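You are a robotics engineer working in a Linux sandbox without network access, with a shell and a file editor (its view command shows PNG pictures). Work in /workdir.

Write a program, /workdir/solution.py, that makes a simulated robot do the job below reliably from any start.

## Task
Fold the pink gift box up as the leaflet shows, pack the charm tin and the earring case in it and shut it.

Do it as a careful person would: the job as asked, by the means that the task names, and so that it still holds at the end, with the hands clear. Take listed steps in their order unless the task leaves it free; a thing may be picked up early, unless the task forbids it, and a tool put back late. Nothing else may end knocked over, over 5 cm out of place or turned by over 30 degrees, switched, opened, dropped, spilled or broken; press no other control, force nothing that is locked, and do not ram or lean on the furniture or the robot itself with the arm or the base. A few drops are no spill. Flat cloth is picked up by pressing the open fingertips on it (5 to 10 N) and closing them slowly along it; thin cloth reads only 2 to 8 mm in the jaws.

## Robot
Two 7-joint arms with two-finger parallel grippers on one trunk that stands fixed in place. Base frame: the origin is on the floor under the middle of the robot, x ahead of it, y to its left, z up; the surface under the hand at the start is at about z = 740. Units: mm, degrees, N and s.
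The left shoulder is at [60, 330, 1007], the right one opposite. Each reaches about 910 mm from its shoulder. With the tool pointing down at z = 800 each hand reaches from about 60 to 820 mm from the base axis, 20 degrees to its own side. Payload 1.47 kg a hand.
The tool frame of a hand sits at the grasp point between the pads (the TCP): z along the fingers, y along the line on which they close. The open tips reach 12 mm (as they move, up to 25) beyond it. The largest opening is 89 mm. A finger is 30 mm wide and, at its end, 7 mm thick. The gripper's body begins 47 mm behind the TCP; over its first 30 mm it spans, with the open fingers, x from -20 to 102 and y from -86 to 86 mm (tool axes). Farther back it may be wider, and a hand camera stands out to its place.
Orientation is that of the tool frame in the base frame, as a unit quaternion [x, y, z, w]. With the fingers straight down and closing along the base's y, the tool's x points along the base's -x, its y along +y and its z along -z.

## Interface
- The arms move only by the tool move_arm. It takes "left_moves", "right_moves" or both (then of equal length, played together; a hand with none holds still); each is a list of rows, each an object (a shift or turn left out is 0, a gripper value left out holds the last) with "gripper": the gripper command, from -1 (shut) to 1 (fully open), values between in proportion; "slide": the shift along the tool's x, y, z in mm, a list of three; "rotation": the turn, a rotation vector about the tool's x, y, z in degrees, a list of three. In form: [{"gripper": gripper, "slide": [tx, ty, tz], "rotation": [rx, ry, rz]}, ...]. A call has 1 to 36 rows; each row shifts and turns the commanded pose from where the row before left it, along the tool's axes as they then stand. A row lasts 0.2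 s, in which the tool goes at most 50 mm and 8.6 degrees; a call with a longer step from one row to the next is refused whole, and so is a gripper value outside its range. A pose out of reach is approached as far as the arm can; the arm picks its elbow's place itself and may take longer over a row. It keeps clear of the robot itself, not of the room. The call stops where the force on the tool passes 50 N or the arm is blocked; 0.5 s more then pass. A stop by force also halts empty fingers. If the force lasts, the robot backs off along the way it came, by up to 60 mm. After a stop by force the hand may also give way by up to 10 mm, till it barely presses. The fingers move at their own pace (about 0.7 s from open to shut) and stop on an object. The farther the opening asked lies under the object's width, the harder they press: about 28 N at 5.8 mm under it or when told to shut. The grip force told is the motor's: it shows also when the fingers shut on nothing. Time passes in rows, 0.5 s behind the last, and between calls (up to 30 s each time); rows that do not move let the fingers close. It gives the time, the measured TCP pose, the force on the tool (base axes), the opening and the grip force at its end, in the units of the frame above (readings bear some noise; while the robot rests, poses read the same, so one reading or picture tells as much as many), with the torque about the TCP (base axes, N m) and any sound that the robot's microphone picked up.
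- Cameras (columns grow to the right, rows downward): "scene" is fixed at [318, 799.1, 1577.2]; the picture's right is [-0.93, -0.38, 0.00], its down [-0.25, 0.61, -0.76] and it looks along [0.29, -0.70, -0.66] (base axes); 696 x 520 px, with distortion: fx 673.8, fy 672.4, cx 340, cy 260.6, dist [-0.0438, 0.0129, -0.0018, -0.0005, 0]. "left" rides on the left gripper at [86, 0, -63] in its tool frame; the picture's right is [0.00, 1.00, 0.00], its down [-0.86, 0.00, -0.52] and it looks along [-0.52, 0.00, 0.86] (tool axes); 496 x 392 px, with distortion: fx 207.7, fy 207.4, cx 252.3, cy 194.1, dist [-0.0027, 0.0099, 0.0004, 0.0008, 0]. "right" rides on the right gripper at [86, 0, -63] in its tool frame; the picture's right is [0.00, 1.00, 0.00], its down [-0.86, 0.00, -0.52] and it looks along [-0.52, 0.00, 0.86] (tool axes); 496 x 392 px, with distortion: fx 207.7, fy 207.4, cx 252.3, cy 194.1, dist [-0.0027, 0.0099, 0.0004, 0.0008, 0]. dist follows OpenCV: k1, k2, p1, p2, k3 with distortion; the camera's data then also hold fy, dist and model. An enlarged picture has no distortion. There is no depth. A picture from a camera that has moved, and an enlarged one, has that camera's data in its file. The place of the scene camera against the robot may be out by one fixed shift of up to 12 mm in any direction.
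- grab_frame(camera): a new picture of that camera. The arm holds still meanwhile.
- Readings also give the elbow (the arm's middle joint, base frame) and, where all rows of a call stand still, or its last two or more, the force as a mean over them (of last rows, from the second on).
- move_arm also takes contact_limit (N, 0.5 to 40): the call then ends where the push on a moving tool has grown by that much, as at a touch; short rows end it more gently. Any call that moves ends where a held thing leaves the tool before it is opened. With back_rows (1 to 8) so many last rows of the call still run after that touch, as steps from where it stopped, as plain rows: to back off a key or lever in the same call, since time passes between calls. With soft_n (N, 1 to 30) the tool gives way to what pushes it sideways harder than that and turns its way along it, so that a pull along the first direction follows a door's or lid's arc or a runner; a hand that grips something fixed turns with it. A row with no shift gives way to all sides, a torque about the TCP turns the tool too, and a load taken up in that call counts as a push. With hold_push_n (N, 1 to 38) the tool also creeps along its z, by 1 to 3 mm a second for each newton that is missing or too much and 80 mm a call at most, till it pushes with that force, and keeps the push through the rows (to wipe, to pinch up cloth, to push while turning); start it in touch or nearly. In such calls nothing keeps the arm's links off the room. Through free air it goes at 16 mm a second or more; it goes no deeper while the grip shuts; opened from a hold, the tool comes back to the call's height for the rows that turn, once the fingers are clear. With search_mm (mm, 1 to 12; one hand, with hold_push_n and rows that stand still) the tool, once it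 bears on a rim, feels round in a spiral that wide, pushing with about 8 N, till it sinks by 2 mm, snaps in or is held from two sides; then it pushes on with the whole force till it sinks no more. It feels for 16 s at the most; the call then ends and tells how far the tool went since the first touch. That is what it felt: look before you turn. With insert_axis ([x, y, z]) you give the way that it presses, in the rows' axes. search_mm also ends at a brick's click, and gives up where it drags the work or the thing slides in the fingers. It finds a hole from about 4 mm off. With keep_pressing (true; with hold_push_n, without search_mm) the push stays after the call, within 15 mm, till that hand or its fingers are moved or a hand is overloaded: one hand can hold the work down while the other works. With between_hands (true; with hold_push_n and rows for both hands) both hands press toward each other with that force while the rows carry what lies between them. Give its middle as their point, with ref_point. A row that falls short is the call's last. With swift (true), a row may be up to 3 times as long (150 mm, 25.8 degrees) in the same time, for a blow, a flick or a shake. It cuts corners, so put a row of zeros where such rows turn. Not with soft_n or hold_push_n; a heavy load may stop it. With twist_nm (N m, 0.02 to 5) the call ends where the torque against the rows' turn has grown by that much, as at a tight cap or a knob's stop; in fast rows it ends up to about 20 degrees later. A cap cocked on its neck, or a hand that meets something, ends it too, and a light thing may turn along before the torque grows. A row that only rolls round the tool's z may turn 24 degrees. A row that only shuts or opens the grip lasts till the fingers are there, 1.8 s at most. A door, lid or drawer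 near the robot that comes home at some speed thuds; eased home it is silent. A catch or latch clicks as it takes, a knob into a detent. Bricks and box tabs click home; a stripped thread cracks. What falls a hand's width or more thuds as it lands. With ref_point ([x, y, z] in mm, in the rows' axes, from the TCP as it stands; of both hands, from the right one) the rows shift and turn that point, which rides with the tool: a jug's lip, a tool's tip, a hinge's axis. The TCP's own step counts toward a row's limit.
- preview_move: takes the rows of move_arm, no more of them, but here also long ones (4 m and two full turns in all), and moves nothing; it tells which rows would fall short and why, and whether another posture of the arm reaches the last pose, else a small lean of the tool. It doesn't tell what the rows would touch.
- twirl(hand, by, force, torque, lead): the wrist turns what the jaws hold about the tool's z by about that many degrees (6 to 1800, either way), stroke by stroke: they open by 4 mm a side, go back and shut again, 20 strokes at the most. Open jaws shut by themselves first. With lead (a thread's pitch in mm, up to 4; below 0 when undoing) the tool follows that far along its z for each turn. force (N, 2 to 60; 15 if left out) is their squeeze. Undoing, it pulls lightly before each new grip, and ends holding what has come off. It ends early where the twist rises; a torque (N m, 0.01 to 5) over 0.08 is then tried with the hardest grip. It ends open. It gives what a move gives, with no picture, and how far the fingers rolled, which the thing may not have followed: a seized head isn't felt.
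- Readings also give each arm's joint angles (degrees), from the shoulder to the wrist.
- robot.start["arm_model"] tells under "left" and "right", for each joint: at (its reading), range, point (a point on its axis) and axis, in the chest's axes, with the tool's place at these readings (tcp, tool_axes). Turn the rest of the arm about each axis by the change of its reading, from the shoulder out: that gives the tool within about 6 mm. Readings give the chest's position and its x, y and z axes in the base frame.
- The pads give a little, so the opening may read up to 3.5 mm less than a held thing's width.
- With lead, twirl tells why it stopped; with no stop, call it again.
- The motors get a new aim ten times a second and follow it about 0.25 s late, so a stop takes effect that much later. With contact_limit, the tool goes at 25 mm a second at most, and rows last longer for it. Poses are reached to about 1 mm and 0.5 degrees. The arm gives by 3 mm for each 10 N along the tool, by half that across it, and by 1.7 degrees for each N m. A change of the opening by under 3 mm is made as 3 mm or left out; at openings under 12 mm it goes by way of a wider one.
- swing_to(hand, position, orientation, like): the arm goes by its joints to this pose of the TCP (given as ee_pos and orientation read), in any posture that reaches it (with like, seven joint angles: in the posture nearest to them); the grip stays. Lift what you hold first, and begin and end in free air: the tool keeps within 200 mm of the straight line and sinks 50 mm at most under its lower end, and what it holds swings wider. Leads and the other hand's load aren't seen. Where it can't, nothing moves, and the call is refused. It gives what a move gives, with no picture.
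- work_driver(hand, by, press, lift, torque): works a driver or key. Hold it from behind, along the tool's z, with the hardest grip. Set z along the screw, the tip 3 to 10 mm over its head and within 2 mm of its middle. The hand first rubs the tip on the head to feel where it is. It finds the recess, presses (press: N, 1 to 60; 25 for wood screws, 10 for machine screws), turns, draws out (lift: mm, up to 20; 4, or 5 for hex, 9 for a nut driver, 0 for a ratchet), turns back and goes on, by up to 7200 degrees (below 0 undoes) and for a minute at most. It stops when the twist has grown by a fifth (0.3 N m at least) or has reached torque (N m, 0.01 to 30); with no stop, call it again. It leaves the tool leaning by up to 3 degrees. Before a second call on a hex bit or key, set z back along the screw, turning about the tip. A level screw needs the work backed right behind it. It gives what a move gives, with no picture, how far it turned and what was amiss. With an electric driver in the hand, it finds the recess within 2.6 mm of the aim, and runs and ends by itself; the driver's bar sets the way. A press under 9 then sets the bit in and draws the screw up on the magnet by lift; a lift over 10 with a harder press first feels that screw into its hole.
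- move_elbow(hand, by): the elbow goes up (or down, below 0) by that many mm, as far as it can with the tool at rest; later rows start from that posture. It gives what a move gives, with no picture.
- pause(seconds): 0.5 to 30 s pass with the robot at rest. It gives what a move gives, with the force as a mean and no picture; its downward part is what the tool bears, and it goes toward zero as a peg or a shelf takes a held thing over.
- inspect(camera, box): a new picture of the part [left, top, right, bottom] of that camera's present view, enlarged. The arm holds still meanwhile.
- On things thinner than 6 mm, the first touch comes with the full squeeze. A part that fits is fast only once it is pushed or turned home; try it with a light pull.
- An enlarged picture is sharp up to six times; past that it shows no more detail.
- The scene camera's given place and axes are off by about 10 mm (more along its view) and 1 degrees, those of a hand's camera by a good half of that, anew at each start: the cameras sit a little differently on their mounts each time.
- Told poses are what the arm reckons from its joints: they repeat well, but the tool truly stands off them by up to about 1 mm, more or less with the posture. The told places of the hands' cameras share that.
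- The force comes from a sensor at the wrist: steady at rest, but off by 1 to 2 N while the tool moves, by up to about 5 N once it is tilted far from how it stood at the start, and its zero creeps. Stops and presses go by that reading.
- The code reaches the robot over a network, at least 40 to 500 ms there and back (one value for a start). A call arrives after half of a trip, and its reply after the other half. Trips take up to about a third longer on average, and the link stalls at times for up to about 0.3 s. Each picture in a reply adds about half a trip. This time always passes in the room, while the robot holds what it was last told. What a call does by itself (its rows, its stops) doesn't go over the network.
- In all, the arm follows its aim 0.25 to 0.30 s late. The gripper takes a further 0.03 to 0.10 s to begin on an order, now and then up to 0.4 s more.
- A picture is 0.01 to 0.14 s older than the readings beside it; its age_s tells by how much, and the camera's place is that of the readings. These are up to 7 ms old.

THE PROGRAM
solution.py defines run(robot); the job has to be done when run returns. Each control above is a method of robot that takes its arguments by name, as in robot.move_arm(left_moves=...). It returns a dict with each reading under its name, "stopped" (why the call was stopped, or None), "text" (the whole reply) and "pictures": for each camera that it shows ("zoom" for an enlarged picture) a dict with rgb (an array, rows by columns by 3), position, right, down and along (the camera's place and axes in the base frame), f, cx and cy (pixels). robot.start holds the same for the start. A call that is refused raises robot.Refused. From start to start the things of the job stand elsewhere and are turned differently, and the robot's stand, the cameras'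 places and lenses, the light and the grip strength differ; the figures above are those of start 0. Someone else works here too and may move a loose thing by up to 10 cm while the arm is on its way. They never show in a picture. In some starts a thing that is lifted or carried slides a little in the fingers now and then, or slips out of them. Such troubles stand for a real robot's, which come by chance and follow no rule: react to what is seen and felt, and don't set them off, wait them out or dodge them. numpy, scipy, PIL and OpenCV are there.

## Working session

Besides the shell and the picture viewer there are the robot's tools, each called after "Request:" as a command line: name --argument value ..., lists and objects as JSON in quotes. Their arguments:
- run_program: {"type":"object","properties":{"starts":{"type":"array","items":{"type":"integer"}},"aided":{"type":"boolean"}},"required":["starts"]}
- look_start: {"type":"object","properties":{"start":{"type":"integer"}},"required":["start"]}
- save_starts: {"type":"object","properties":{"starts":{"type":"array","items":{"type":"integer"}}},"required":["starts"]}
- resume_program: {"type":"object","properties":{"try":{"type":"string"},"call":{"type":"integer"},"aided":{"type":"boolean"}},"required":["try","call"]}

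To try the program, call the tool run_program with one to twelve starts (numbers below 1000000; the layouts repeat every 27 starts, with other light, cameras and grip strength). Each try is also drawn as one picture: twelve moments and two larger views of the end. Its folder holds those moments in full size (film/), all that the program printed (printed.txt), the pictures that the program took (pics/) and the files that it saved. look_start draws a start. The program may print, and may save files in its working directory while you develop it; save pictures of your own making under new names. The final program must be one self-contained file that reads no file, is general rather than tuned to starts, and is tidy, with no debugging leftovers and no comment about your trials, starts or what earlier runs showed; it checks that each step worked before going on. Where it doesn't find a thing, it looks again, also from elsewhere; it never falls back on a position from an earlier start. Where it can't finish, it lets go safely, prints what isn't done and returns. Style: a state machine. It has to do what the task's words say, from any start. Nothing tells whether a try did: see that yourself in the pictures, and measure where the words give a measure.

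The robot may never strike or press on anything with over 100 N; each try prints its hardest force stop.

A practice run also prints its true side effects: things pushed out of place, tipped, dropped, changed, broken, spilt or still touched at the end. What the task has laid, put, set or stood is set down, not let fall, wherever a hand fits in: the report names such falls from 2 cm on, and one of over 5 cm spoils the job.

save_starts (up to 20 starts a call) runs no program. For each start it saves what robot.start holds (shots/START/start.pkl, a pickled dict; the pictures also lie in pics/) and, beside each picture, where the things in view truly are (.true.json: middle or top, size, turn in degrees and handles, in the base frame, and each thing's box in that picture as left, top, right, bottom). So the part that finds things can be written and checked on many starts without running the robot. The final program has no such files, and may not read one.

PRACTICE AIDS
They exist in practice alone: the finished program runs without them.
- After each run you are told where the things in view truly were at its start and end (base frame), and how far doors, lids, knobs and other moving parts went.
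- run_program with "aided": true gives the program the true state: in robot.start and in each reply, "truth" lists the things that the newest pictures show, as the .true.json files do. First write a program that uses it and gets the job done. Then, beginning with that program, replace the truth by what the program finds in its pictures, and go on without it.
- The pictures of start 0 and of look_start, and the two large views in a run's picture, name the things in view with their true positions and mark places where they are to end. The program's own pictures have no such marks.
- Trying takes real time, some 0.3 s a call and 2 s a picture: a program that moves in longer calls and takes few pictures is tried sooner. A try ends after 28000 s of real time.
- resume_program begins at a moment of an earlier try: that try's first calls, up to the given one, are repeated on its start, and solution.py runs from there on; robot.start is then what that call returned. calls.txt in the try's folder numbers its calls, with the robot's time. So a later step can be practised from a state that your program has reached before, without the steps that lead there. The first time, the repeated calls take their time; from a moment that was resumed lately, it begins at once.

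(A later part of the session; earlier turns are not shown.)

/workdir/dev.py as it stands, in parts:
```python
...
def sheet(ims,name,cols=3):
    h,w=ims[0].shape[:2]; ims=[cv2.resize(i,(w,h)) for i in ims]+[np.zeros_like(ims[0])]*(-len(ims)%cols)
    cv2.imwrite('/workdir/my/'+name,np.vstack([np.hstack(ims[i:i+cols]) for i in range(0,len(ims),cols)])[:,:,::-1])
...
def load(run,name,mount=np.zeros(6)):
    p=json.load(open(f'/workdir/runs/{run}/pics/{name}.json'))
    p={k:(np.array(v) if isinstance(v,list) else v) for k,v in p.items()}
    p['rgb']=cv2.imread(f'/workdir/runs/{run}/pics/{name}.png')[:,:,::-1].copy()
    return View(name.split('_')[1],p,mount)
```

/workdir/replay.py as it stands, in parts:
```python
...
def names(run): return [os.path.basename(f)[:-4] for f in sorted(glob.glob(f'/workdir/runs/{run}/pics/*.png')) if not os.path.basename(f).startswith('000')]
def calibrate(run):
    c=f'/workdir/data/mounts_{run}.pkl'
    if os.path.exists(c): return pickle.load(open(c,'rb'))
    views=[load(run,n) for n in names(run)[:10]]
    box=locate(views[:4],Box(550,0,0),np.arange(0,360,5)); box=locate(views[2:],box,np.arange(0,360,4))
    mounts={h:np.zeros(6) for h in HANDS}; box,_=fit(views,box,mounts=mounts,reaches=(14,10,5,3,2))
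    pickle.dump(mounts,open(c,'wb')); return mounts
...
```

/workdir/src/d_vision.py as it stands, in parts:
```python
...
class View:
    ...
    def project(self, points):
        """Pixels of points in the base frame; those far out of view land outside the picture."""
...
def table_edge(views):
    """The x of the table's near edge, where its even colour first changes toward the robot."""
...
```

```bash
cd /workdir; cat devrun.py; cat exp1.py; cat replay.py
```

```text
# dev wrapper: exec'd by solution.py
import inspect,glob,time,pickle,os,traceback
for f in sorted(glob.glob('/workdir/src/[a-z]_*.py')): exec(compile(open(f).read(),f,'exec'))
np.set_printoptions(precision=1,suppress=True,linewidth=200)
SHORT=lambda n:'LID' if n=='lid' else ''.join(w[0] for w in n.replace('lid ','').split()).upper()
class Spy:
    def __init__(s,r): s.r=r; s.start=r.start; s.Refused=r.Refused; s.n=0; s.T={}; s.take(r.start); s.log=[]
    def take(s,x):
        if isinstance(x,dict):
            for t in x.get('truth') or []: s.T[t['name'].replace('pink gift box','').strip() or 'box']=t
        return x
    def __getattr__(s,k):
        def f(**kw):
            if k=='move_arm' and s.cut:
                for fn in list(s.inject):
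                    if s.inject[fn]==1 and any(f.function==fn for f in inspect.stack(0)): kw={a:(b[:s.cut] if a.endswith('_moves') else b) for a,b in kw.items()}
            s.n+=1; x=s.take(getattr(s.r,k)(**kw))
            if 'left_joint angles' in x and k not in('grab_frame',):
                fn=[f.function for f in inspect.stack(0) if f.filename.endswith(('f_fold.py','g_carry.py','h_job.py','e_bench.py'))]
                with open(s.logname.replace('logs','jl'),'a') as f:
                    for h in HANDS:
                        if k=='move_arm' and h+'_moves' not in kw or kw.get('hand',h)!=h: continue
                        print(s.n,h[0],*['%.0f'%v for v in x[h+'_joint angles']],'|',*['%.0f'%v for v in x[h+'_elbow']],'|','<'.join(fn[:3]),file=f)
            if x.get('stopped'): s.say('   stop',x['stopped'][:60])
            for l in x['text'].split('\n'):
                if 'heard' in l or 'out of reach' in l: s.say('   !!',l[:120])
            if s.watch and k=='move_arm' and any(f.function in s.watch for f in inspect.stack(0)):
                s.job.arms.reading=x; s.job.tag('  . g%.0f'%x['right_gripper_force' if 'right_moves' in kw else 'left_gripper_force'],'left' if 'left_moves' in kw else 'right')
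            if k=='move_arm':
                names=[f.function for f in inspect.stack(0)]
                for fn in list(s.inject):
                    if fn in names:
                        s.inject[fn]-=1
                        if s.inject[fn]==0:
                            del s.inject[fn]; s.say('   !! INJECT',fn); x=dict(x,stopped='passed its limit (injected)')
            return x
        return f
    watch=(); inject={}; cut=0
    def say(s,*a):
        with open(s.logname,'a') as f: print(s.n,*a,file=f)
    def angles(s): return {SHORT(k):t['now'] for k,t in s.T.items() if 'now' in t}
class Dev(Job):
    stop_at=None
    def tag(s,t,h=None):
        T=s.robot.T; o=t
        if h and s.box: o+=f" {h[0]}{s.box.local(s.arms.tip(h))} F{s.arms.force(h)@s.box.axes} oF{s.arms.force(OTHER[h])@s.box.axes} w{s.arms.width(h)}"
        if 'box' in T and s.box:
            b=T['box']; A=s.robot.angles(); o+=f" | true {b['centre']} {b['yaw']} err{-s.box.local(b['centre'])[:2]} {wrap(s.box.yaw-b['yaw']):.1f} "
            o+=' '.join(f"{SHORT(n)}={A[SHORT(n)]:.0f}/{v:.0f}" for n,v in s.box.folds.items() if SHORT(n) in A and (abs(v)>2 or abs(A[SHORT(n)])>2))
        elif s.box: o+=f" | ({s.box.x:.0f},{s.box.y:.0f},{s.box.yaw:.1f}) "+' '.join(f"{SHORT(n)}={v:.0f}" for n,v in s.box.folds.items() if abs(v)>2)
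        s.robot.say(o)
def traced(name):
    def f(s,*a,**k):
        try: r=getattr(Job,name)(s,*a,**k)
        except Trouble as e: s.tag(f'{name} TROUBLE {e}'); raise
        h=a[0] if a and isinstance(a[0],str) and a[0] in HANDS else 'left' if name in('bear_on_back_ears','press_tabs_home','lift_lid_by_flap','crease_back_wall','lower_lid','tuck_flap','press_lid_flush') else 'right' if name in('crease_front_wall','bend_wall_top','raise_curled_wall','pinch_inner_wall','press','carry_by_front_wall') else None
        x=''
        if name=='look': h=None; x=f' {s.share:.2f}'
        if name in('take','set_down'): x=str([(it.name[:5],s.seen[it].p[:2],round(s.seen[it].misfit,1),s.robot.T.get(it.name,{}).get('centre')) for it in s.seen])
        if name=='offset_in_hand': x=str(r)
        if name=='survey': x=f' P1 {s.folding_place.x} {s.mounts["left"]} {s.mounts["right"]}'
        if name in STATES:
            x+=' -> '+(r.__name__ if r else 'END')
            if r: s.save(r.__name__)
        s.tag(('== ' if name in STATES else '')+name+x,h)
        if name in STATES and r and r.__name__==s.stop_at: return None
        return r
    f.__name__=name; return f
STATES=[n for n,v in vars(Job).items() if callable(v) and n in 'survey clear_space place_blank fold_sides fold_ears roll_front_wall lock_tabs fold_wings turn_box fold_flap raise_back_wall pack_tin pack_case shut_lid check finish'.split()]
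for n in STATES+[n for n in 'look press lift_edge sweep sweep_ear stand_sides crease_front_wall bear_on_back_ears bend_wall_top raise_curled_wall pinch_inner_wall press_tabs_home carry_by_front_wall lift_lid_by_flap crease_back_wall lower_lid tuck_flap press_lid_flush take set_down offset_in_hand search recover'.split() if hasattr(Job,n)]: setattr(Dev,n,traced(n))
_fit=fit
def fit(*a,**k):
    r=_fit(*a,**k); Dev.share=r[1]; return r
def _pack(v):
    if isinstance(v,Box): return ('BOX',v.x,v.y,v.yaw,v.folds)
    if isinstance(v,Item): return ('ITEM',v.name)
    if isinstance(v,Sighting): return ('SIGHT',*v)
    if isinstance(v,Pose): return ('POSE',*v)
    if isinstance(v,dict): return {_pack(k):_pack(x) for k,x in v.items()}
    if isinstance(v,set): return {_pack(x) for x in v}
    return v
def _unpack(v):
    if isinstance(v,tuple) and v and isinstance(v[0],str):
        if v[0]=='BOX': return Box(*v[1:])
        if v[0]=='ITEM': return TIN if v[1]==TIN.name else CASE
        if v[0]=='SIGHT': return Sighting(*v[1:])
        if v[0]=='POSE': return Pose(*v[1:])
    if isinstance(v,dict): return {_unpack(k):_unpack(x) for k,x in v.items()}
    if isinstance(v,set): return {_unpack(x) for x in v}
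    return v
def key(r): return '%.1f_%.0f_%.0f'%(r['time_s'],r['left_ee_pos'][0],r['right_ee_pos'][1])
def save(s,state):
    d={k:_pack(v) for k,v in vars(s).items() if k not in('robot','arms') and not callable(v)}
    pickle.dump((state,d,_pack(s.arms.aim),s.robot.n,s.robot.start.get('arm_model')),open(f'/workdir/state/{s.robot.name}_{s.robot.n}.pkl','wb'))
Dev.save=save
def begin(robot,resume=None):
    spy=Spy(robot); n=len(glob.glob('/workdir/logs/*'))
    while True:
        try: os.close(os.open(f'/workdir/logs/{n:03d}.txt',os.O_CREAT|os.O_EXCL)); break
        except FileExistsError: n+=1
    spy.name=f'{n:03d}'; spy.logname=f'/workdir/logs/{n:03d}.txt'; print('log',spy.name); spy.say(os.getcwd(),time.ctime())
    first='survey'
    if resume:
        spy.start=dict(robot.start); extra=0
        if 'left_ee_pos' not in spy.start: spy.start.update(robot.pause(seconds=0.5)); extra=1
    if isinstance(resume,list):
        def dist(r):
            aim=_unpack(pickle.load(open(f'/workdir/state/{r}.pkl','rb'))[2]); return sum(np.linalg.norm(aim[h].p-spy.start[h+'_ee_pos']) for h in HANDS)
        resume=min(resume,key=dist); spy.say('resume',resume)
    if resume:
        first,d,aim,spy.n,am=pickle.load(open(f'/workdir/state/{resume}.pkl','rb'))
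        spy.n+=extra
        spy.start['arm_model']=am
    j=Dev(spy); spy.job=j
    if resume: vars(j).update({k:_unpack(v) for k,v in d.items()}); j.arms.aim=_unpack(aim)
    return j,first
def devrun(robot,resume=None,stop_at=None,watch=(),inject={}):
    j,first=begin(robot,resume); j.robot.inject=dict(inject.get(int(os.getcwd().split('start')[-1]),{})); first={'pack':'pack_tin'}.get(first,first); j.robot.cut=j.robot.inject.pop('cut',0); j.robot.watch=watch; j.stop_at=stop_at
    try: j.run(getattr(j,first))
    except Exception as e: j.robot.say(traceback.format_exc()[-900:]); print('EXC',repr(e)[:200])
    j.tag('end t=%.0f %s'%(j.arms.reading['time_s'],time.ctime()))
def short_reach(limit):
    take=Dev.take
    def f(s,*a):
        global FULL_REACH
        FULL_REACH=limit
        try: return take(s,*a)
        finally: FULL_REACH=700.0
    Dev.take=f
def this_start(): return int(os.getcwd().split('start')[-1])
exec(open('/workdir/devrun.py').read())
def setup(robot):
    import pickle
    spy=Spy(robot); spy.name='x'; spy.logname='/workdir/exp.txt'; open(spy.logname,'w').close()
    spy.start=dict(robot.start); spy.start.update(robot.pause(seconds=0.5))
    spy.start['arm_model']=pickle.load(open('/workdir/shots/16/start.pkl','rb'))['arm_model']
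    j=Job(spy); spy.job=j
    g=robot.grab_frame(camera='right'); spy.take(g); b=spy.T['box']
    j.box=Box(b['centre'][0],b['centre'][1],b['yaw']); print(b['centre'],b['yaw'])
    call=j.arms._call
    def c(control,**k):
        r=call(control,**k)
        print(control,len(k.get('right_moves',[])),'tip',j.box.local(j.arms.tip('right')),'J',np.round(r['right_joint angles']),'E',np.round(r['right_elbow']),'F',r['right_ft_force'],(r['stopped'] or '')[:150],[l[:200] for l in r['text'].split('\n') if 'out of reach' in l])
        return r
    j.arms._call=c
    return j
from dev import *
for f in sorted(glob.glob('/workdir/src/[e-h]_*.py')): exec(open(f).read())
import os
def names(run): return [os.path.basename(f)[:-4] for f in sorted(glob.glob(f'/workdir/runs/{run}/pics/*.png')) if not os.path.basename(f).startswith('000')]
def calibrate(run):
    c=f'/workdir/data/mounts_{run}.pkl'
    if os.path.exists(c): return pickle.load(open(c,'rb'))
    views=[load(run,n) for n in names(run)[:10]]
    box=locate(views[:4],Box(550,0,0),np.arange(0,360,5)); box=locate(views[2:],box,np.arange(0,360,4))
    mounts={h:np.zeros(6) for h in HANDS}; box,_=fit(views,box,mounts=mounts,reaches=(14,10,5,3,2))
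    pickle.dump(mounts,open(c,'wb')); return mounts
class Fake(Job):
    def __init__(s,run): s.mounts=calibrate(run); s.run_=run; s.locked=DOUBLE_WALL
    def go(s,*a): pass
    def view(s,h): return load(s.run_,s.pic,s.mounts[s.pic.split('_')[1]])
```

```bash
cd /workdir; ls runs/069_start15; sed -n 135,200p runs/069_start15/calls.txt; sed -n 138,165p jl/070.txt; ls shots/15; cat shots/15/pics/*scene*true* 2>/dev/null | head -80
```

```text
calls.txt
film
film.png
pics
printed.txt
solution.py
135 313.2 s grab_frame
136 317.3 s move_arm
137 320.8 s move_arm
138 322.9 s move_arm
139 324.4 s move_arm
140 324.6 s grab_frame
141 327.9 s swing_to
142 330.0 s move_arm
143 333.3 s move_arm
144 335.4 s move_arm
145 337.5 s move_arm
146 339.6 s move_arm
147 341.1 s move_arm
148 344.2 s swing_to
149 345.7 s move_arm
150 349.5 s swing_to
151 352.2 s move_arm
152 352.4 s grab_frame
153 356.1 s move_arm
154 359.8 s move_arm
155 363.3 s move_arm
156 365.4 s move_arm
157 366.7 s move_arm
158 366.9 s grab_frame
159 370.2 s swing_to
160 372.4 s move_arm
161 376.1 s move_arm
162 378.2 s move_arm
163 380.3 s move_arm
164 381.8 s move_arm
165 385.0 s swing_to
166 386.9 s move_arm
167 390.8 s swing_to
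168 393.5 s move_arm
169 393.6 s grab_frame
170 397.4 s move_arm
171 401.1 s move_arm
172 404.6 s move_arm
173 406.7 s move_arm
174 406.9 s grab_frame
175 410.1 s swing_to
176 412.2 s move_arm
177 415.7 s move_arm
178 417.8 s move_arm
179 419.9 s move_arm
180 421.4 s move_arm
181 424.6 s swing_to
182 426.5 s move_arm
183 430.5 s swing_to
184 433.2 s move_arm
185 433.4 s grab_frame
186 437.1 s move_arm
187 440.8 s move_arm
188 444.2 s move_arm
189 446.4 s move_arm
190 447.7 s move_arm
191 447.8 s grab_frame
192 451.1 s swing_to
193 453.2 s move_arm
194 456.7 s move_arm
195 458.8 s move_arm
196 460.9 s move_arm
197 462.5 s move_arm
198 465.7 s swing_to
199 467.6 s move_arm
200 471.5 s swing_to
151 l 2 -14 27 138 -4 39 32 | 35 307 1303 | go<look<find_box
153 r 2 -13 27 137 -4 39 33 | 40 -306 1303 | go<hold<roll_front_wall
154 l 1 13 29 130 13 33 109 | 169 302 1282 | go<press<hold
155 l 4 22 27 131 10 23 109 | 209 297 1262 | press<hold<roll_front_wall
156 l 2 22 28 131 7 22 111 | 214 299 1260 | press<hold<roll_front_wall
157 l 2 22 28 131 7 22 111 | 214 299 1260 | press<hold<roll_front_wall
159 r 4 -42 64 151 22 40 139 | -121 -296 1241 | reach_front_end<roll_front_wall<run
160 r -23 -31 105 157 25 12 150 | -69 -220 1252 | go<crease_front_wall<roll_front_wall
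161 r -47 -33 127 155 27 2 148 | -35 -166 1237 | crease_front_wall<roll_front_wall<run
162 r -12 -32 96 158 26 17 150 | -87 -245 1251 | withdraw<let_go<recover
163 l -3 11 31 132 14 32 106 | 159 307 1287 | withdraw<let_go<recover
164 l -4 1 31 128 18 45 105 | 113 306 1299 | rest<let_go<recover
165 l -8 -21 0 126 0 75 -8 | 6 322 1300 | rest<let_go<recover
166 r 12 -45 62 153 24 44 142 | -137 -324 1230 | rest<let_go<recover
167 r -6 -21 -1 126 -0 75 -7 | 6 -325 1300 | rest<let_go<recover
168 l 1 -13 28 137 -4 39 31 | 39 306 1303 | go<look<find_box
170 r 3 -12 26 137 -4 39 33 | 41 -308 1303 | go<hold<roll_front_wall
171 l 1 13 29 129 12 33 109 | 171 303 1282 | go<press<hold
172 l 4 22 27 130 9 23 110 | 211 297 1261 | press<hold<roll_front_wall
173 l 4 22 26 131 9 22 110 | 213 296 1260 | press<hold<roll_front_wall
175 r 4 -41 63 151 22 40 139 | -119 -297 1242 | reach_front_end<roll_front_wall<run
176 r -23 -32 105 157 26 13 149 | -73 -219 1249 | go<crease_front_wall<roll_front_wall
177 r -46 -33 127 155 29 2 147 | -39 -166 1234 | crease_front_wall<roll_front_wall<run
178 r -12 -34 96 158 28 18 149 | -92 -245 1248 | withdraw<let_go<recover
179 l -0 11 28 132 15 33 106 | 160 305 1286 | withdraw<let_go<recover
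180 l -1 2 28 127 17 46 106 | 115 306 1299 | rest<let_go<recover
181 l -7 -21 -0 126 -0 75 -7 | 6 324 1300 | rest<let_go<recover
182 r 12 -46 63 153 24 45 142 | -140 -323 1227 | rest<let_go<recover
pics
start.pkl
{"time_s": 0.0, "things": [{"name": "pink gift box", "centre": [503.0, 45.0, 741.0], "size": [163.0, 133.0, 3.0], "yaw": -117.0, "tilt": 0, "foot_top_z": [740.0, 743.0], "box": [271, 271, 421, 373]}, {"name": "charm tin", "centre": [514.0, 266.0, 748.0], "size": [50.0, 50.0, 17.0], "yaw": -28.0, "tilt": 0, "foot_top_z": [740.0, 757.0], "box": [218, 402, 261, 443]}, {"name": "pink gift box inside", "top": [505.0, 45.0, 743.0], "size": [136.0, 96.0], "yaw": -117.0}, {"name": "earring case", "centre": [449.0, -184.0, 748.0], "size": [46.0, 70.0, 17.0], "yaw": -95.0, "tilt": 0, "foot_top_z": [740.0, 757.0], "box": [426, 222, 480, 261]}, {"name": "pink gift box right side", "centre": [455.0, -50.0, 741.0], "moves": "turns", "axis": [-0.89, 0.45, 0.0], "pivot": [467.0, -27.0, 741.0], "now": -0.0, "shut_open": [90.0, 0.0], "box": [371, 261, 450, 327]}, {"name": "pink gift box right back ear", "centre": [537.0, -91.0, 741.0], "handles": [[559.0, -97.0, 741.0]], "moves": "turns", "axis": [-0.45, -0.89, 0.0], "pivot": [511.0, -79.0, 741.0], "now": 0.0, "shut_open": [90.0, 0.0], "box": [353, 242, 397, 271]}, {"name": "pink gift box right front ear", "centre": [373.0, -8.0, 741.0], "handles": [[354.0, 6.0, 741.0]], "moves": "turns", "axis": [0.45, 0.89, 0.0], "pivot": [398.0, -22.0, 741.0], "now": -0.0, "shut_open": [90.0, 0.0], "box": [422, 313, 469, 354]}, {"name": "pink gift box left front ear", "centre": [469.0, 183.0, 741.0], "handles": [[444.0, 184.0, 741.0]], "moves": "turns", "axis": [0.45, 0.89, 0.0], "pivot": [496.0, 170.0, 741.0], "now": -0.0, "shut_open": [90.0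, 0.0], "box": [283, 373, 337, 418]}, {"name": "pink gift box inner wall", "centre": [370.0, 113.0, 741.0], "handles": [[355.0, 121.0, 741.0]], "moves": "turns", "axis": [0.45, 0.89, 0.0], "pivot": [392.0, 102.0, 741.0], "now": -0.0, "shut_open": [90.0, 0.0], "box": [342, 356, 466, 433]}, {"name": "pink gift box wall top", "centre": [395.0, 100.0, 741.0], "moves": "turns", "axis": [0.45, 0.89, 0.0], "pivot": [398.0, 98.0, 741.0], "now": -0.0, "shut_open": [90.0, 0.0], "box": [340, 353, 445, 405]}, {"name": "pink gift box right lid wing", "centre": [623.0, -122.0, 741.0], "handles": [[627.0, -142.0, 741.0]], "moves": "turns", "axis": [-0.89, 0.45, 0.0], "pivot": [629.0, -104.0, 741.0], "now": 0.0, "shut_open": [90.0, 0.0], "box": [322, 210, 356, 251]}, {"name": "pink gift box front wall", "centre": [421.0, 87.0, 741.0], "moves": "turns", "axis": [0.45, 0.89, 0.0], "pivot": [444.0, 76.0, 741.0], "now": -0.0, "shut_open": [90.0, 0.0], "box": [317, 327, 445, 404]}, {"name": "pink gift box back wall", "centre": [586.0, 4.0, 741.0], "moves": "turns", "axis": [-0.45, -0.89, 0.0], "pivot": [563.0, 15.0, 741.0], "now": -0.0, "shut_open": [90.0, 0.0], "box": [256, 251, 369, 309]}, {"name": "pink gift box left side", "centre": [552.0, 141.0, 741.0], "moves": "turns", "axis": [0.89, -0.45, 0.0], "pivot": [540.0, 118.0, 741.0], "now": -0.0, "shut_open": [90.0, 0.0], "box": [239, 311, 317, 389]}, {"name": "pink gift box lid", "centre": [663.0, -35.0, 741.0], "moves": "turns", "axis": [-0.45, -0.89, 0.0], "pivot": [608.0, -7.0, 741.0], "now": -0.0, "shut_open": [90.0, 0.0], "box": [226, 210, 349, 286]}, {"name": "pink gift box left back ear", "centre": [634.0, 100.0, 741.0], "handles": [[649.0, 81.0, 741.0]], "moves": "turns", "axis": [-0.45, -0.89, 0.0], "pivot": [608.0, 113.0, 741.0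], "now": 0.0, "shut_open": [90.0, 0.0], "box": [230, 287, 271, 323]}]}
```

```bash
cd /workdir; cat dev.py | head -40; cat > t20.py <<'E'
from replay import *
import sys
for run in sys.argv[1:]:
    m=calibrate(run)
    views=[load(run,n,m[n.split('_')[1]]) for n in names(run)[:10]]
    print(run,table_edge(views),[ (lambda v:(table_edge([v]) if True else 0))(v) if False else None for v in views][:0])
    for v in views:
        try: print('  ',v.camera,v.eye.round(),table_edge([v]))
        except Exception as e: print('  ',v.camera,v.eye.round(),e)
E
python t20.py 069_start15; grep -h "== survey" logs/0[4-7]*.txt | awk '{print $5}' | sort -n | uniq -c
```

```text
import pickle,json,time,glob
for f in sorted(glob.glob('/workdir/src/[a-d]_*.py')): exec(open(f).read())
np.set_printoptions(precision=2,suppress=True,linewidth=160)
def overlay(v,box,k=2,edges=True):
    im=cv2.resize(v.picture['rgb'],None,fx=k,fy=k,interpolation=cv2.INTER_CUBIC)
    S=lambda p:np.round(((p+0.5)*k-0.5)*16).astype(np.int32)
    for _,pl in box.faces(v.eye).values(): cv2.polylines(im,[S(v.project(pl))],True,(0,0,255),1,cv2.LINE_AA,4)
    if edges:
        e=find_edges(v,box,2)
        for p,f in zip(e.pixel,e.found): cv2.circle(im,tuple(int(x) for x in S(p)),24,(0,200,0) if f else (255,0,0),-1,cv2.LINE_AA,4)
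    return im
def sheet(ims,name,cols=3):
    h,w=ims[0].shape[:2]; ims=[cv2.resize(i,(w,h)) for i in ims]+[np.zeros_like(ims[0])]*(-len(ims)%cols)
    cv2.imwrite('/workdir/my/'+name,np.vstack([np.hstack(ims[i:i+cols]) for i in range(0,len(ims),cols)])[:,:,::-1])
def truth(s):
    T={}
    for c in('scene','left','right'):
        for t in json.load(open(f'/workdir/shots/{s}/pics/000_{c}.true.json'))['things']: T[t['name']]=t
    return T
def load(run,name,mount=np.zeros(6)):
    p=json.load(open(f'/workdir/runs/{run}/pics/{name}.json'))
    p={k:(np.array(v) if isinstance(v,list) else v) for k,v in p.items()}
    p['rgb']=cv2.imread(f'/workdir/runs/{run}/pics/{name}.png')[:,:,::-1].copy()
    return View(name.split('_')[1],p,mount)
069_start15 276.0 []
   left [ 515.  376. 1101.] 276.0
   right [ 523. -384. 1116.] 276.0
   left [ 639.  186. 1079.] 276.0
   right [ 643. -194. 1094.] 276.0
   left [ 593.   96. 1059.] 276.0
   left [ 548.  158. 1059.] 276.0
   left [ 540.  -29. 1060.] 494.0
   right [ 598.  -44. 1074.] 278.0
   right [ 542. -107. 1072.] 278.0
   right [ 549.   95. 1072.] 276.0
      5 440.0
      9 441.0
      1 443.0
      5 447.0
      6 489.0
      8 491.0
      1 492.0
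      1 513.0
```

```bash
cd /workdir; ls runs/069_start15/pics runs/069_start15/film; grep -l "start15 " logs/*.txt; for f in $(grep -l "start15 " logs/*.txt); do echo $f; grep -E "== survey|crease_front" $f | cut -c1-220; done
```

```text
runs/069_start15/film:
00_0s.png
01_29s.png
02_56s.png
03_80s.png
04_104s.png
05_136s.png
06_163s.png
07_207s.png
08_269s.png
09_340s.png
10_401s.png
11_472s.png

runs/069_start15/pics:
000_left.json
000_left.png
000_right.json
000_right.png
000_scene.json
000_scene.png
002_left.json
002_left.png
005_right.json
005_right.png
007_left.json
007_left.png
010_right.json
010_right.png
015_left.json
015_left.png
017_left.json
017_left.png
020_left.json
020_left.png
025_right.json
025_right.png
027_right.json
027_right.png
030_right.json
030_right.png
035_left.json
035_left.png
051_right.json
051_right.png
069_left.json
069_left.png
083_right.json
083_right.png
095_right.json
095_right.png
102_right.json
102_right.png
115_right.json
115_right.png
121_left.json
121_left.png
134_left.json
134_left.png
144_left.json
144_left.png
151_right.json
151_right.png
160_right.json
160_right.png
167_right.json
167_right.png
173_right.json
173_right.png
186_left.json
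186_left.png
193_right.json
193_right.png
205_left.json
205_left.png
211_right.json
211_right.png
223_left.json
223_left.png
230_right.json
230_right.png
logs/035.txt
logs/043.txt
logs/055.txt
logs/070.txt
logs/035.txt
19 == survey P1 440.0 [-0.1  0.1  0.2  4.2  0.3  2.4] [ -0.    0.6   0.2   3.3   1.1 -17.7] -> clear_space | true [503.0, 45.0, 741.0] -117.0 err[-1.   0.2] 0.2 
146 crease_front_wall r[  15.2 -157.2   33.6] F[ 0.4 -0.6  0.3] oF[-0.3 -3.7 22.4] w0.0 | true [445.0, 2.0, 741.0] -93.0 err[ 0.9 -0.8] -0.3 FW=42/0 RS=71/73 RFE=80/79 RBE=91/91 LS=70/73 LFE=80/80 LBE=90/91
logs/043.txt
26 == survey P1 440.0 [-0.1  0.   0.2  4.4  0.3  2.3] [  0.1   0.6   0.1   3.7   1.5 -17.6] -> clear_space | true [503.0, 45.0, 741.0] -117.0 err[-1.   0.2] 0.2 
135 crease_front_wall TROUBLE the front end does not overhang the table | true [447.0, 4.0, 741.0] -94.0 err[-0.6  0. ] 0.4 RS=72/72 RFE=80/82 RBE=91/91 LS=72/73 LFE=79/79 LBE=90/91
152 crease_front_wall TROUBLE the front end does not overhang the table | true [447.0, 4.0, 741.0] -94.0 err[0.  0.5] 0.4 IW=-0/2 RS=72/72 RFE=80/80 RBE=91/91 LS=72/73 LFE=79/79 LBE=90/91
169 crease_front_wall TROUBLE the front end does not overhang the table | true [447.0, 4.0, 741.0] -94.0 err[-0.1  0.8] 0.4 IW=-0/3 RS=72/72 RFE=80/80 RBE=91/91 LS=72/72 LFE=79/79 LBE=90/91
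185 crease_front_wall TROUBLE the front end does not overhang the table | true [448.0, 4.0, 741.0] -94.0 err[0.2 0.6] 0.3 RS=72/72 RFE=80/80 RBE=91/91 LS=72/72 LFE=79/80 LBE=90/91
logs/055.txt
26 == survey P1 440.0 [-0.   0.   0.1  4.2  0.8  2.5] [  0.1   0.6   0.1   3.6   1.8 -17.7] -> clear_space | true [503.0, 45.0, 741.0] -117.0 err[-0.9  0.1] 0.2 
136 crease_front_wall r[  14.8 -156.2   33.2] F[ 0.1 -0.6  0.1] oF[-0.2  0.3 18.5] w0.0 | true [450.0, 4.0, 741.0] -93.0 err[ 0.2 -3.2] -0.8 FW=41/0 RS=71/73 RFE=80/79 RBE=90/91 LS=70/72 LFE=79/79 LBE=90/91
logs/070.txt
26 == survey P1 447.0 [-0.   0.1  0.2  4.2  0.4  2.5] [  0.1   0.6   0.1   3.7   1.5 -17.7] -> clear_space | true [503.0, 45.0, 741.0] -117.0 err[-0.9  0.3] 0.2 
144    !! INJECT crease_front_wall
144 crease_front_wall TROUBLE the arm was stopped: passed its limit (injected) | true [453.0, 1.0, 741.0] -90.0 err[ 0.  -4.2] -1.1 FW=5/0 WT=8/0 IW=7/0 RS=72/73 RFE=80/79 RBE=91/91 LS=72/72 LFE=79/79 LBE=90/91
161 crease_front_wall TROUBLE the finger has not got under the front end | true [450.0, 3.0, 741.0] -90.0 err[-0.2  0.8] 0.1 RS=72/73 RFE=80/80 RBE=91/91 LS=72/73 LFE=79/78 LBE=90/91
177 crease_front_wall TROUBLE the finger has not got under the front end | true [451.0, 3.0, 741.0] -90.0 err[-0.3  0.1] 0.1 RS=72/72 RFE=80/80 RBE=91/91 LS=72/72 LFE=79/79 LBE=90/91
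194 crease_front_wall TROUBLE the finger has not got under the front end | true [451.0, 3.0, 741.0] -90.0 err[0.  0.6] 0.0 RS=72/72 RFE=80/80 RBE=91/91 LS=71/72 LFE=79/78 LBE=90/91
```

```bash
cd /workdir; cat > t21.py <<'E'
from replay import *
import sys
ims=[]
run='069_start15'
m=calibrate(run)
for n in ['002_left','005_right','211_right']:
    v=load(run,n,m[n.split('_')[1]])
    im=cv2.resize(v.picture['rgb'],None,fx=1.5,fy=1.5,interpolation=cv2.INTER_CUBIC)
    for x,c in ((276,(255,0,0)),(315,(0,0,255))):
        pts=v.project(np.array([[x,y,TABLE] for y in range(-400,400,40)],float))
        for p in pts: cv2.circle(im,tuple(int(a) for a in (p+0.5)*1.5-0.5),2,c,-1)
    ims.append(im)
sheet(ims,'edge15.png',cols=2)
E
python t21.py; ls runs | tail -80 | tr '\n' ' '
```

```text
055_start21 056_start21 057_start0 057_start14 057_start19 057_start22 058_start0 058_start1 058_start2 058_start3 058_start4 058_start5 058_start6 058_start7 058_start8 058_start9 059_start6 060_start8 061_start4 062_start0 062_start10 062_start11 062_start12 062_start13 062_start14 062_start15 062_start16 062_start17 062_start18 062_start19 062_start25 063_start10 063_start12 063_start13 063_start14 063_start15 063_start19 063_start20 063_start23 063_start24 063_start26 063_start4 063_start7 064_start103 064_start108 064_start109 064_start110 064_start111 064_start112 064_start113 064_start114 064_start116 064_start15 064_start23 064_start26 065_start223 065_start225 065_start226 065_start227 065_start228 065_start229 065_start230 065_start232 065_start233 065_start234 065_start235 065_start236 066_start226 066_start232 066_start236 067_start232 068_start22 068_start49 068_start76 069_start13 069_start15 069_start16 069_start19 069_start232 069_start4 
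```

View /workdir/my/edge15.png

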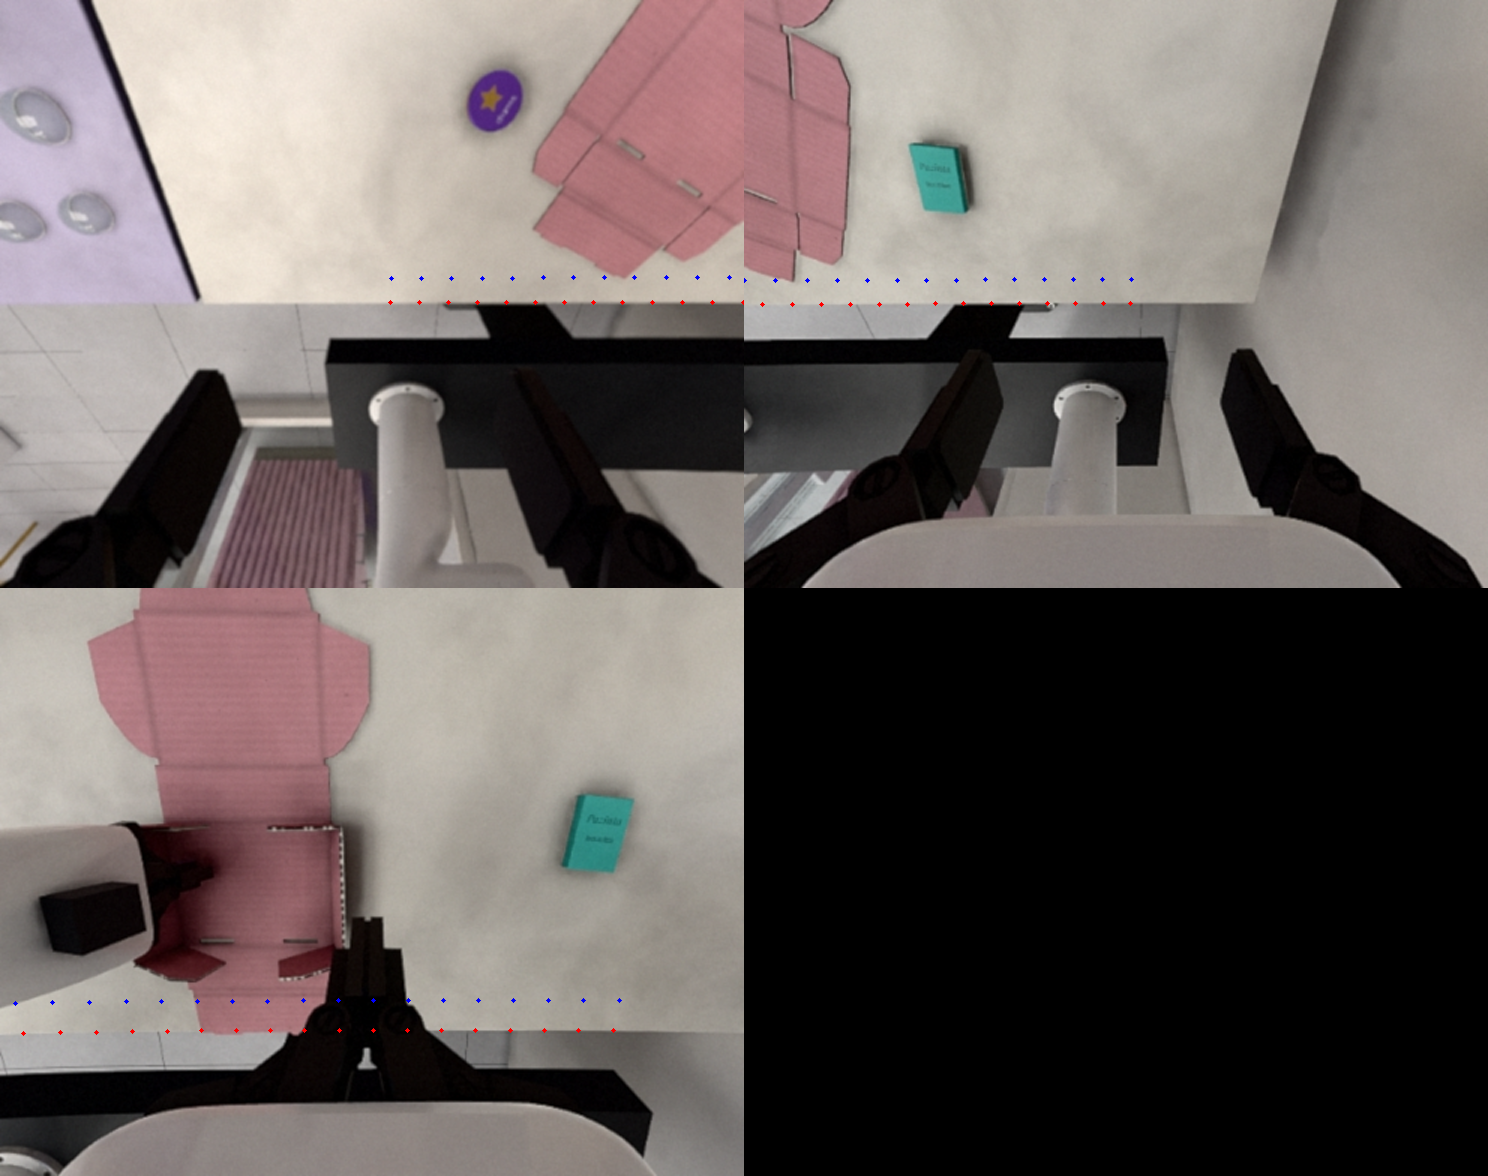

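```bash
cd /workdir; cat > t22.py <<'E'
from replay import *
import sys
from multiprocessing import Pool
runs=sorted(os.path.basename(r) for r in glob.glob('runs/06[3459]_*'))
def f(run):
    try:
        m=calibrate(run)
        views=[load(run,n,m[n.split('_')[1]]) for n in names(run)[:10]]
        return int(run.split('start')[1])%27,run,table_edge(views)
    except Exception as e: return -1,run,repr(e)
with Pool(8) as p:
    for r in sorted(p.map(f,runs)): print(*r)
E
nproc; time python t22.py
```

```text
2
0 064_start108 374.0
1 064_start109 376.0
2 064_start110 376.0
3 064_start111 324.0
4 063_start4 374.0
4 064_start112 374.0
4 069_start4 374.0
5 064_start113 326.0
6 064_start114 374.0
7 063_start7 376.0
7 065_start223 376.0
8 064_start116 326.0
9 065_start225 324.0
10 063_start10 326.0
10 065_start226 326.0
11 065_start227 376.0
12 063_start12 374.0
12 065_start228 378.0
13 063_start13 326.0
13 065_start229 326.0
13 069_start13 326.0
14 063_start14 374.0
14 065_start230 378.0
15 063_start15 276.0
15 064_start15 276.0
15 069_start15 276.0
16 065_start232 324.0
16 069_start16 324.0
16 069_start232 326.0
17 065_start233 376.0
18 065_start234 326.0
19 063_start19 326.0
19 065_start235 326.0
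19 069_start19 324.0
20 063_start20 276.0
20 065_start236 276.0
22 064_start103 428.0
23 063_start23 376.0
23 064_start23 376.0
24 063_start24 326.0
26 063_start26 328.0
26 064_start26 326.0
real	0m29.113s
user	0m54.726s
sys	0m2.042s
```

```bash
cd /workdir; cat exp2.py; cat exp_22.txt | head -60; cat sub.py; cat sm; cat sfun.sh
```

```text
exec(open('/workdir/devrun.py').read())
def trial(j,pose,variant,f):
    a=j.arms; j.box=Box(*pose); rec=[]
    call=Arms._call
    def c(control,**k):
        r=call(a,control,**k)
        if 'right_moves' in k or k.get('hand')=='right': rec.append((r['right_joint angles'],r['right_elbow'],r['time_s']))
        return r
    hover=on_surface(j.box.place((-48,20,25)),j.box.axes@downward(-X,(-15,0)))
    res='ok'
    try:
        j.go(LEFT,hover); j.go(RIGHT,j.beside(RIGHT))
        a._call=c
        variant(j)
        j.bend_wall_top()
        steps = (25, 45, 18), (40, 45, 12), (55, 45.5, 5), (66, 46.5, 0), (74, 48.5, 0)
        a.move(RIGHT,[j.on_inner_wall((90,80,i),r,None,l,TAB) for i,r,l in steps for _ in range(4)])
    except (Trouble,j.robot.Refused) as e: res=str(e)[:30]+' '+a.reading['text'].split('out of reach')[-1][30:110].replace('\n',' ')
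    a.__dict__.pop('_call',None)
    J=np.array([r[0] for r in rec]); E=np.array([r[1] for r in rec])
    print(pose,res,'Ez',E[:,2].round().astype(int).tolist(),'J6',J[:,5].round().astype(int).tolist(),'J7max',abs(J[:,6]).max(),'J3max',abs(J[:,2]).max(),'t %.0f'%(rec[-1][2]-rec[0][2]),file=f,flush=True)
    j.withdraw(RIGHT); j.rest(RIGHT)
def v0(j): j.reach_front_end(); j.crease_front_wall()
def v1(j):
    j.arms.swing(RIGHT,j.astride(FRONT,15,np.array([175,150]),25),[12,-44,56,157,22,38,132]); j.crease_front_wall()
def v2(j):
    j.arms.swing(RIGHT,j.astride(FRONT,15,np.array([175,150]),25),[22,-37,45,157,8,36,143]); j.crease_front_wall()
POSES=[(447,-6,-85),(440,0,-90),(435,-12,-82),(455,-15,-82),(435,15,-82),(435,-12,-98),(435,15,-98),(455,0,-95),(470,0,-85),(490,0,-90),(490,-15,-82),(515,0,-96)]
def main(robot,variants):
    s=this_start(); j=Job(robot); f=open(f'/workdir/exp_{s}.txt','w')
    for h in HANDS: j.arms.swing(h,REST[h])
    for p in POSES: trial(j,p,variants[s],f)
(447, -6, -85) ok Ez [1192, 1177, 1128, 1170, 1151, 1181, 1183, 1194] J6 [46, 26, 28, 38, 35, 35, 28, 54] J7max 118.3 J3max 114.4 t 25
(440, 0, -90) ok Ez [1214, 1229, 1222, 1247, 1236, 1254, 1256, 1260] J6 [44, 17, 6, 23, 19, 20, 10, 37] J7max 138.3 J3max 126.1 t 24
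(435, -12, -82) a pose is out of reach  can: row 6 (row 6: the arm would meet the robot's body; short by 17.0 mm and 0. Ez [1205, 1287] J6 [43, 9] J7max 174.0 J3max 67.1 t 3
(455, -15, -82) ok Ez [1223, 1284, 1252, 1296, 1285, 1297, 1287, 1276] J6 [39, 2, -11, 13, 4, 10, 2, 31] J7max 175.8 J3max 149.7 t 25
(435, 15, -82) ok Ez [1222, 1206, 1202, 1229, 1219, 1239, 1245, 1237] J6 [40, 20, 9, 25, 20, 22, 12, 43] J7max 124.4 J3max 124.8 t 25
(435, -12, -98) a pose is out of reach  can: row 8 (row 8: the arm would meet the robot's body; short by 9.0 mm and 0.0 Ez [1211, 1210, 891, 937] J6 [49, 26, 80, 78] J7max 148.7 J3max 104.8 t 9
(435, 15, -98) ok Ez [1214, 1200, 1209, 1253, 1235, 1259, 1253, 1264] J6 [49, 28, 15, 27, 24, 25, 16, 35] J7max 155.3 J3max 130.3 t 25
(455, 0, -95) ok Ez [1225, 1223, 1210, 1245, 1232, 1253, 1250, 1257] J6 [45, 21, 11, 25, 21, 22, 13, 37] J7max 144.7 J3max 127.1 t 24
(470, 0, -85) ok Ez [1223, 1248, 1241, 1258, 1251, 1267, 1262, 1251] J6 [39, 9, -4, 19, 12, 16, 7, 38] J7max 126.4 J3max 134.3 t 24
(490, 0, -90) ok Ez [1231, 1239, 1227, 1253, 1244, 1261, 1252, 1246] J6 [39, 13, 2, 21, 15, 18, 10, 40] J7max 131.9 J3max 131.0 t 24
(490, -15, -82) ok Ez [1239, 1273, 1253, 1285, 1278, 1291, 1277, 1263] J6 [34, 0, -12, 12, 3, 10, 2, 35] J7max 139.5 J3max 147.0 t 24
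(515, 0, -96) ok Ez [1248, 1231, 1213, 1249, 1237, 1259, 1244, 1241] J6 [39, 16, 8, 23, 18, 20, 13, 40] J7max 142.9 J3max 135.9 t 24
def sub(f,a,b,n=1):
    f='/workdir/'+f; s=open(f).read(); assert s.count(a)>=1,(f,a); open(f,'w').write(s.replace(a,b,n))
#!/bin/bash
# summary of logs
for n in "$@"; do f=logs/$(printf %03d $((10#$n))).txt; echo "--- $n $(head -1 $f)"; grep -E 'TROUBLE|!!|Traceback|Error|end t|stop .*(passed|blocked)' $f | sed 's/true \[[^]]*\]//' | sed -E 's/ (FW|WT|IW|RS|LS|RFE|LFE|RBE|LBE)=(88|89|90|91)\/(89|90|91)//g; s/array//g; s/\[ +/[/g; s/ +/ /g'| cut -c1-210; done
S () 
{ 
    sed -E 's/ (FW|WT|IW|RS|LS|RFE|LFE|RBE|LBE)=(8[5-9]|9[0-4])\/(8[5-9]|9[0-4])//g; s/array//g; s/\[ +/[/g; s/ +/ /g' | cut -c1-${1:-230}
}
```

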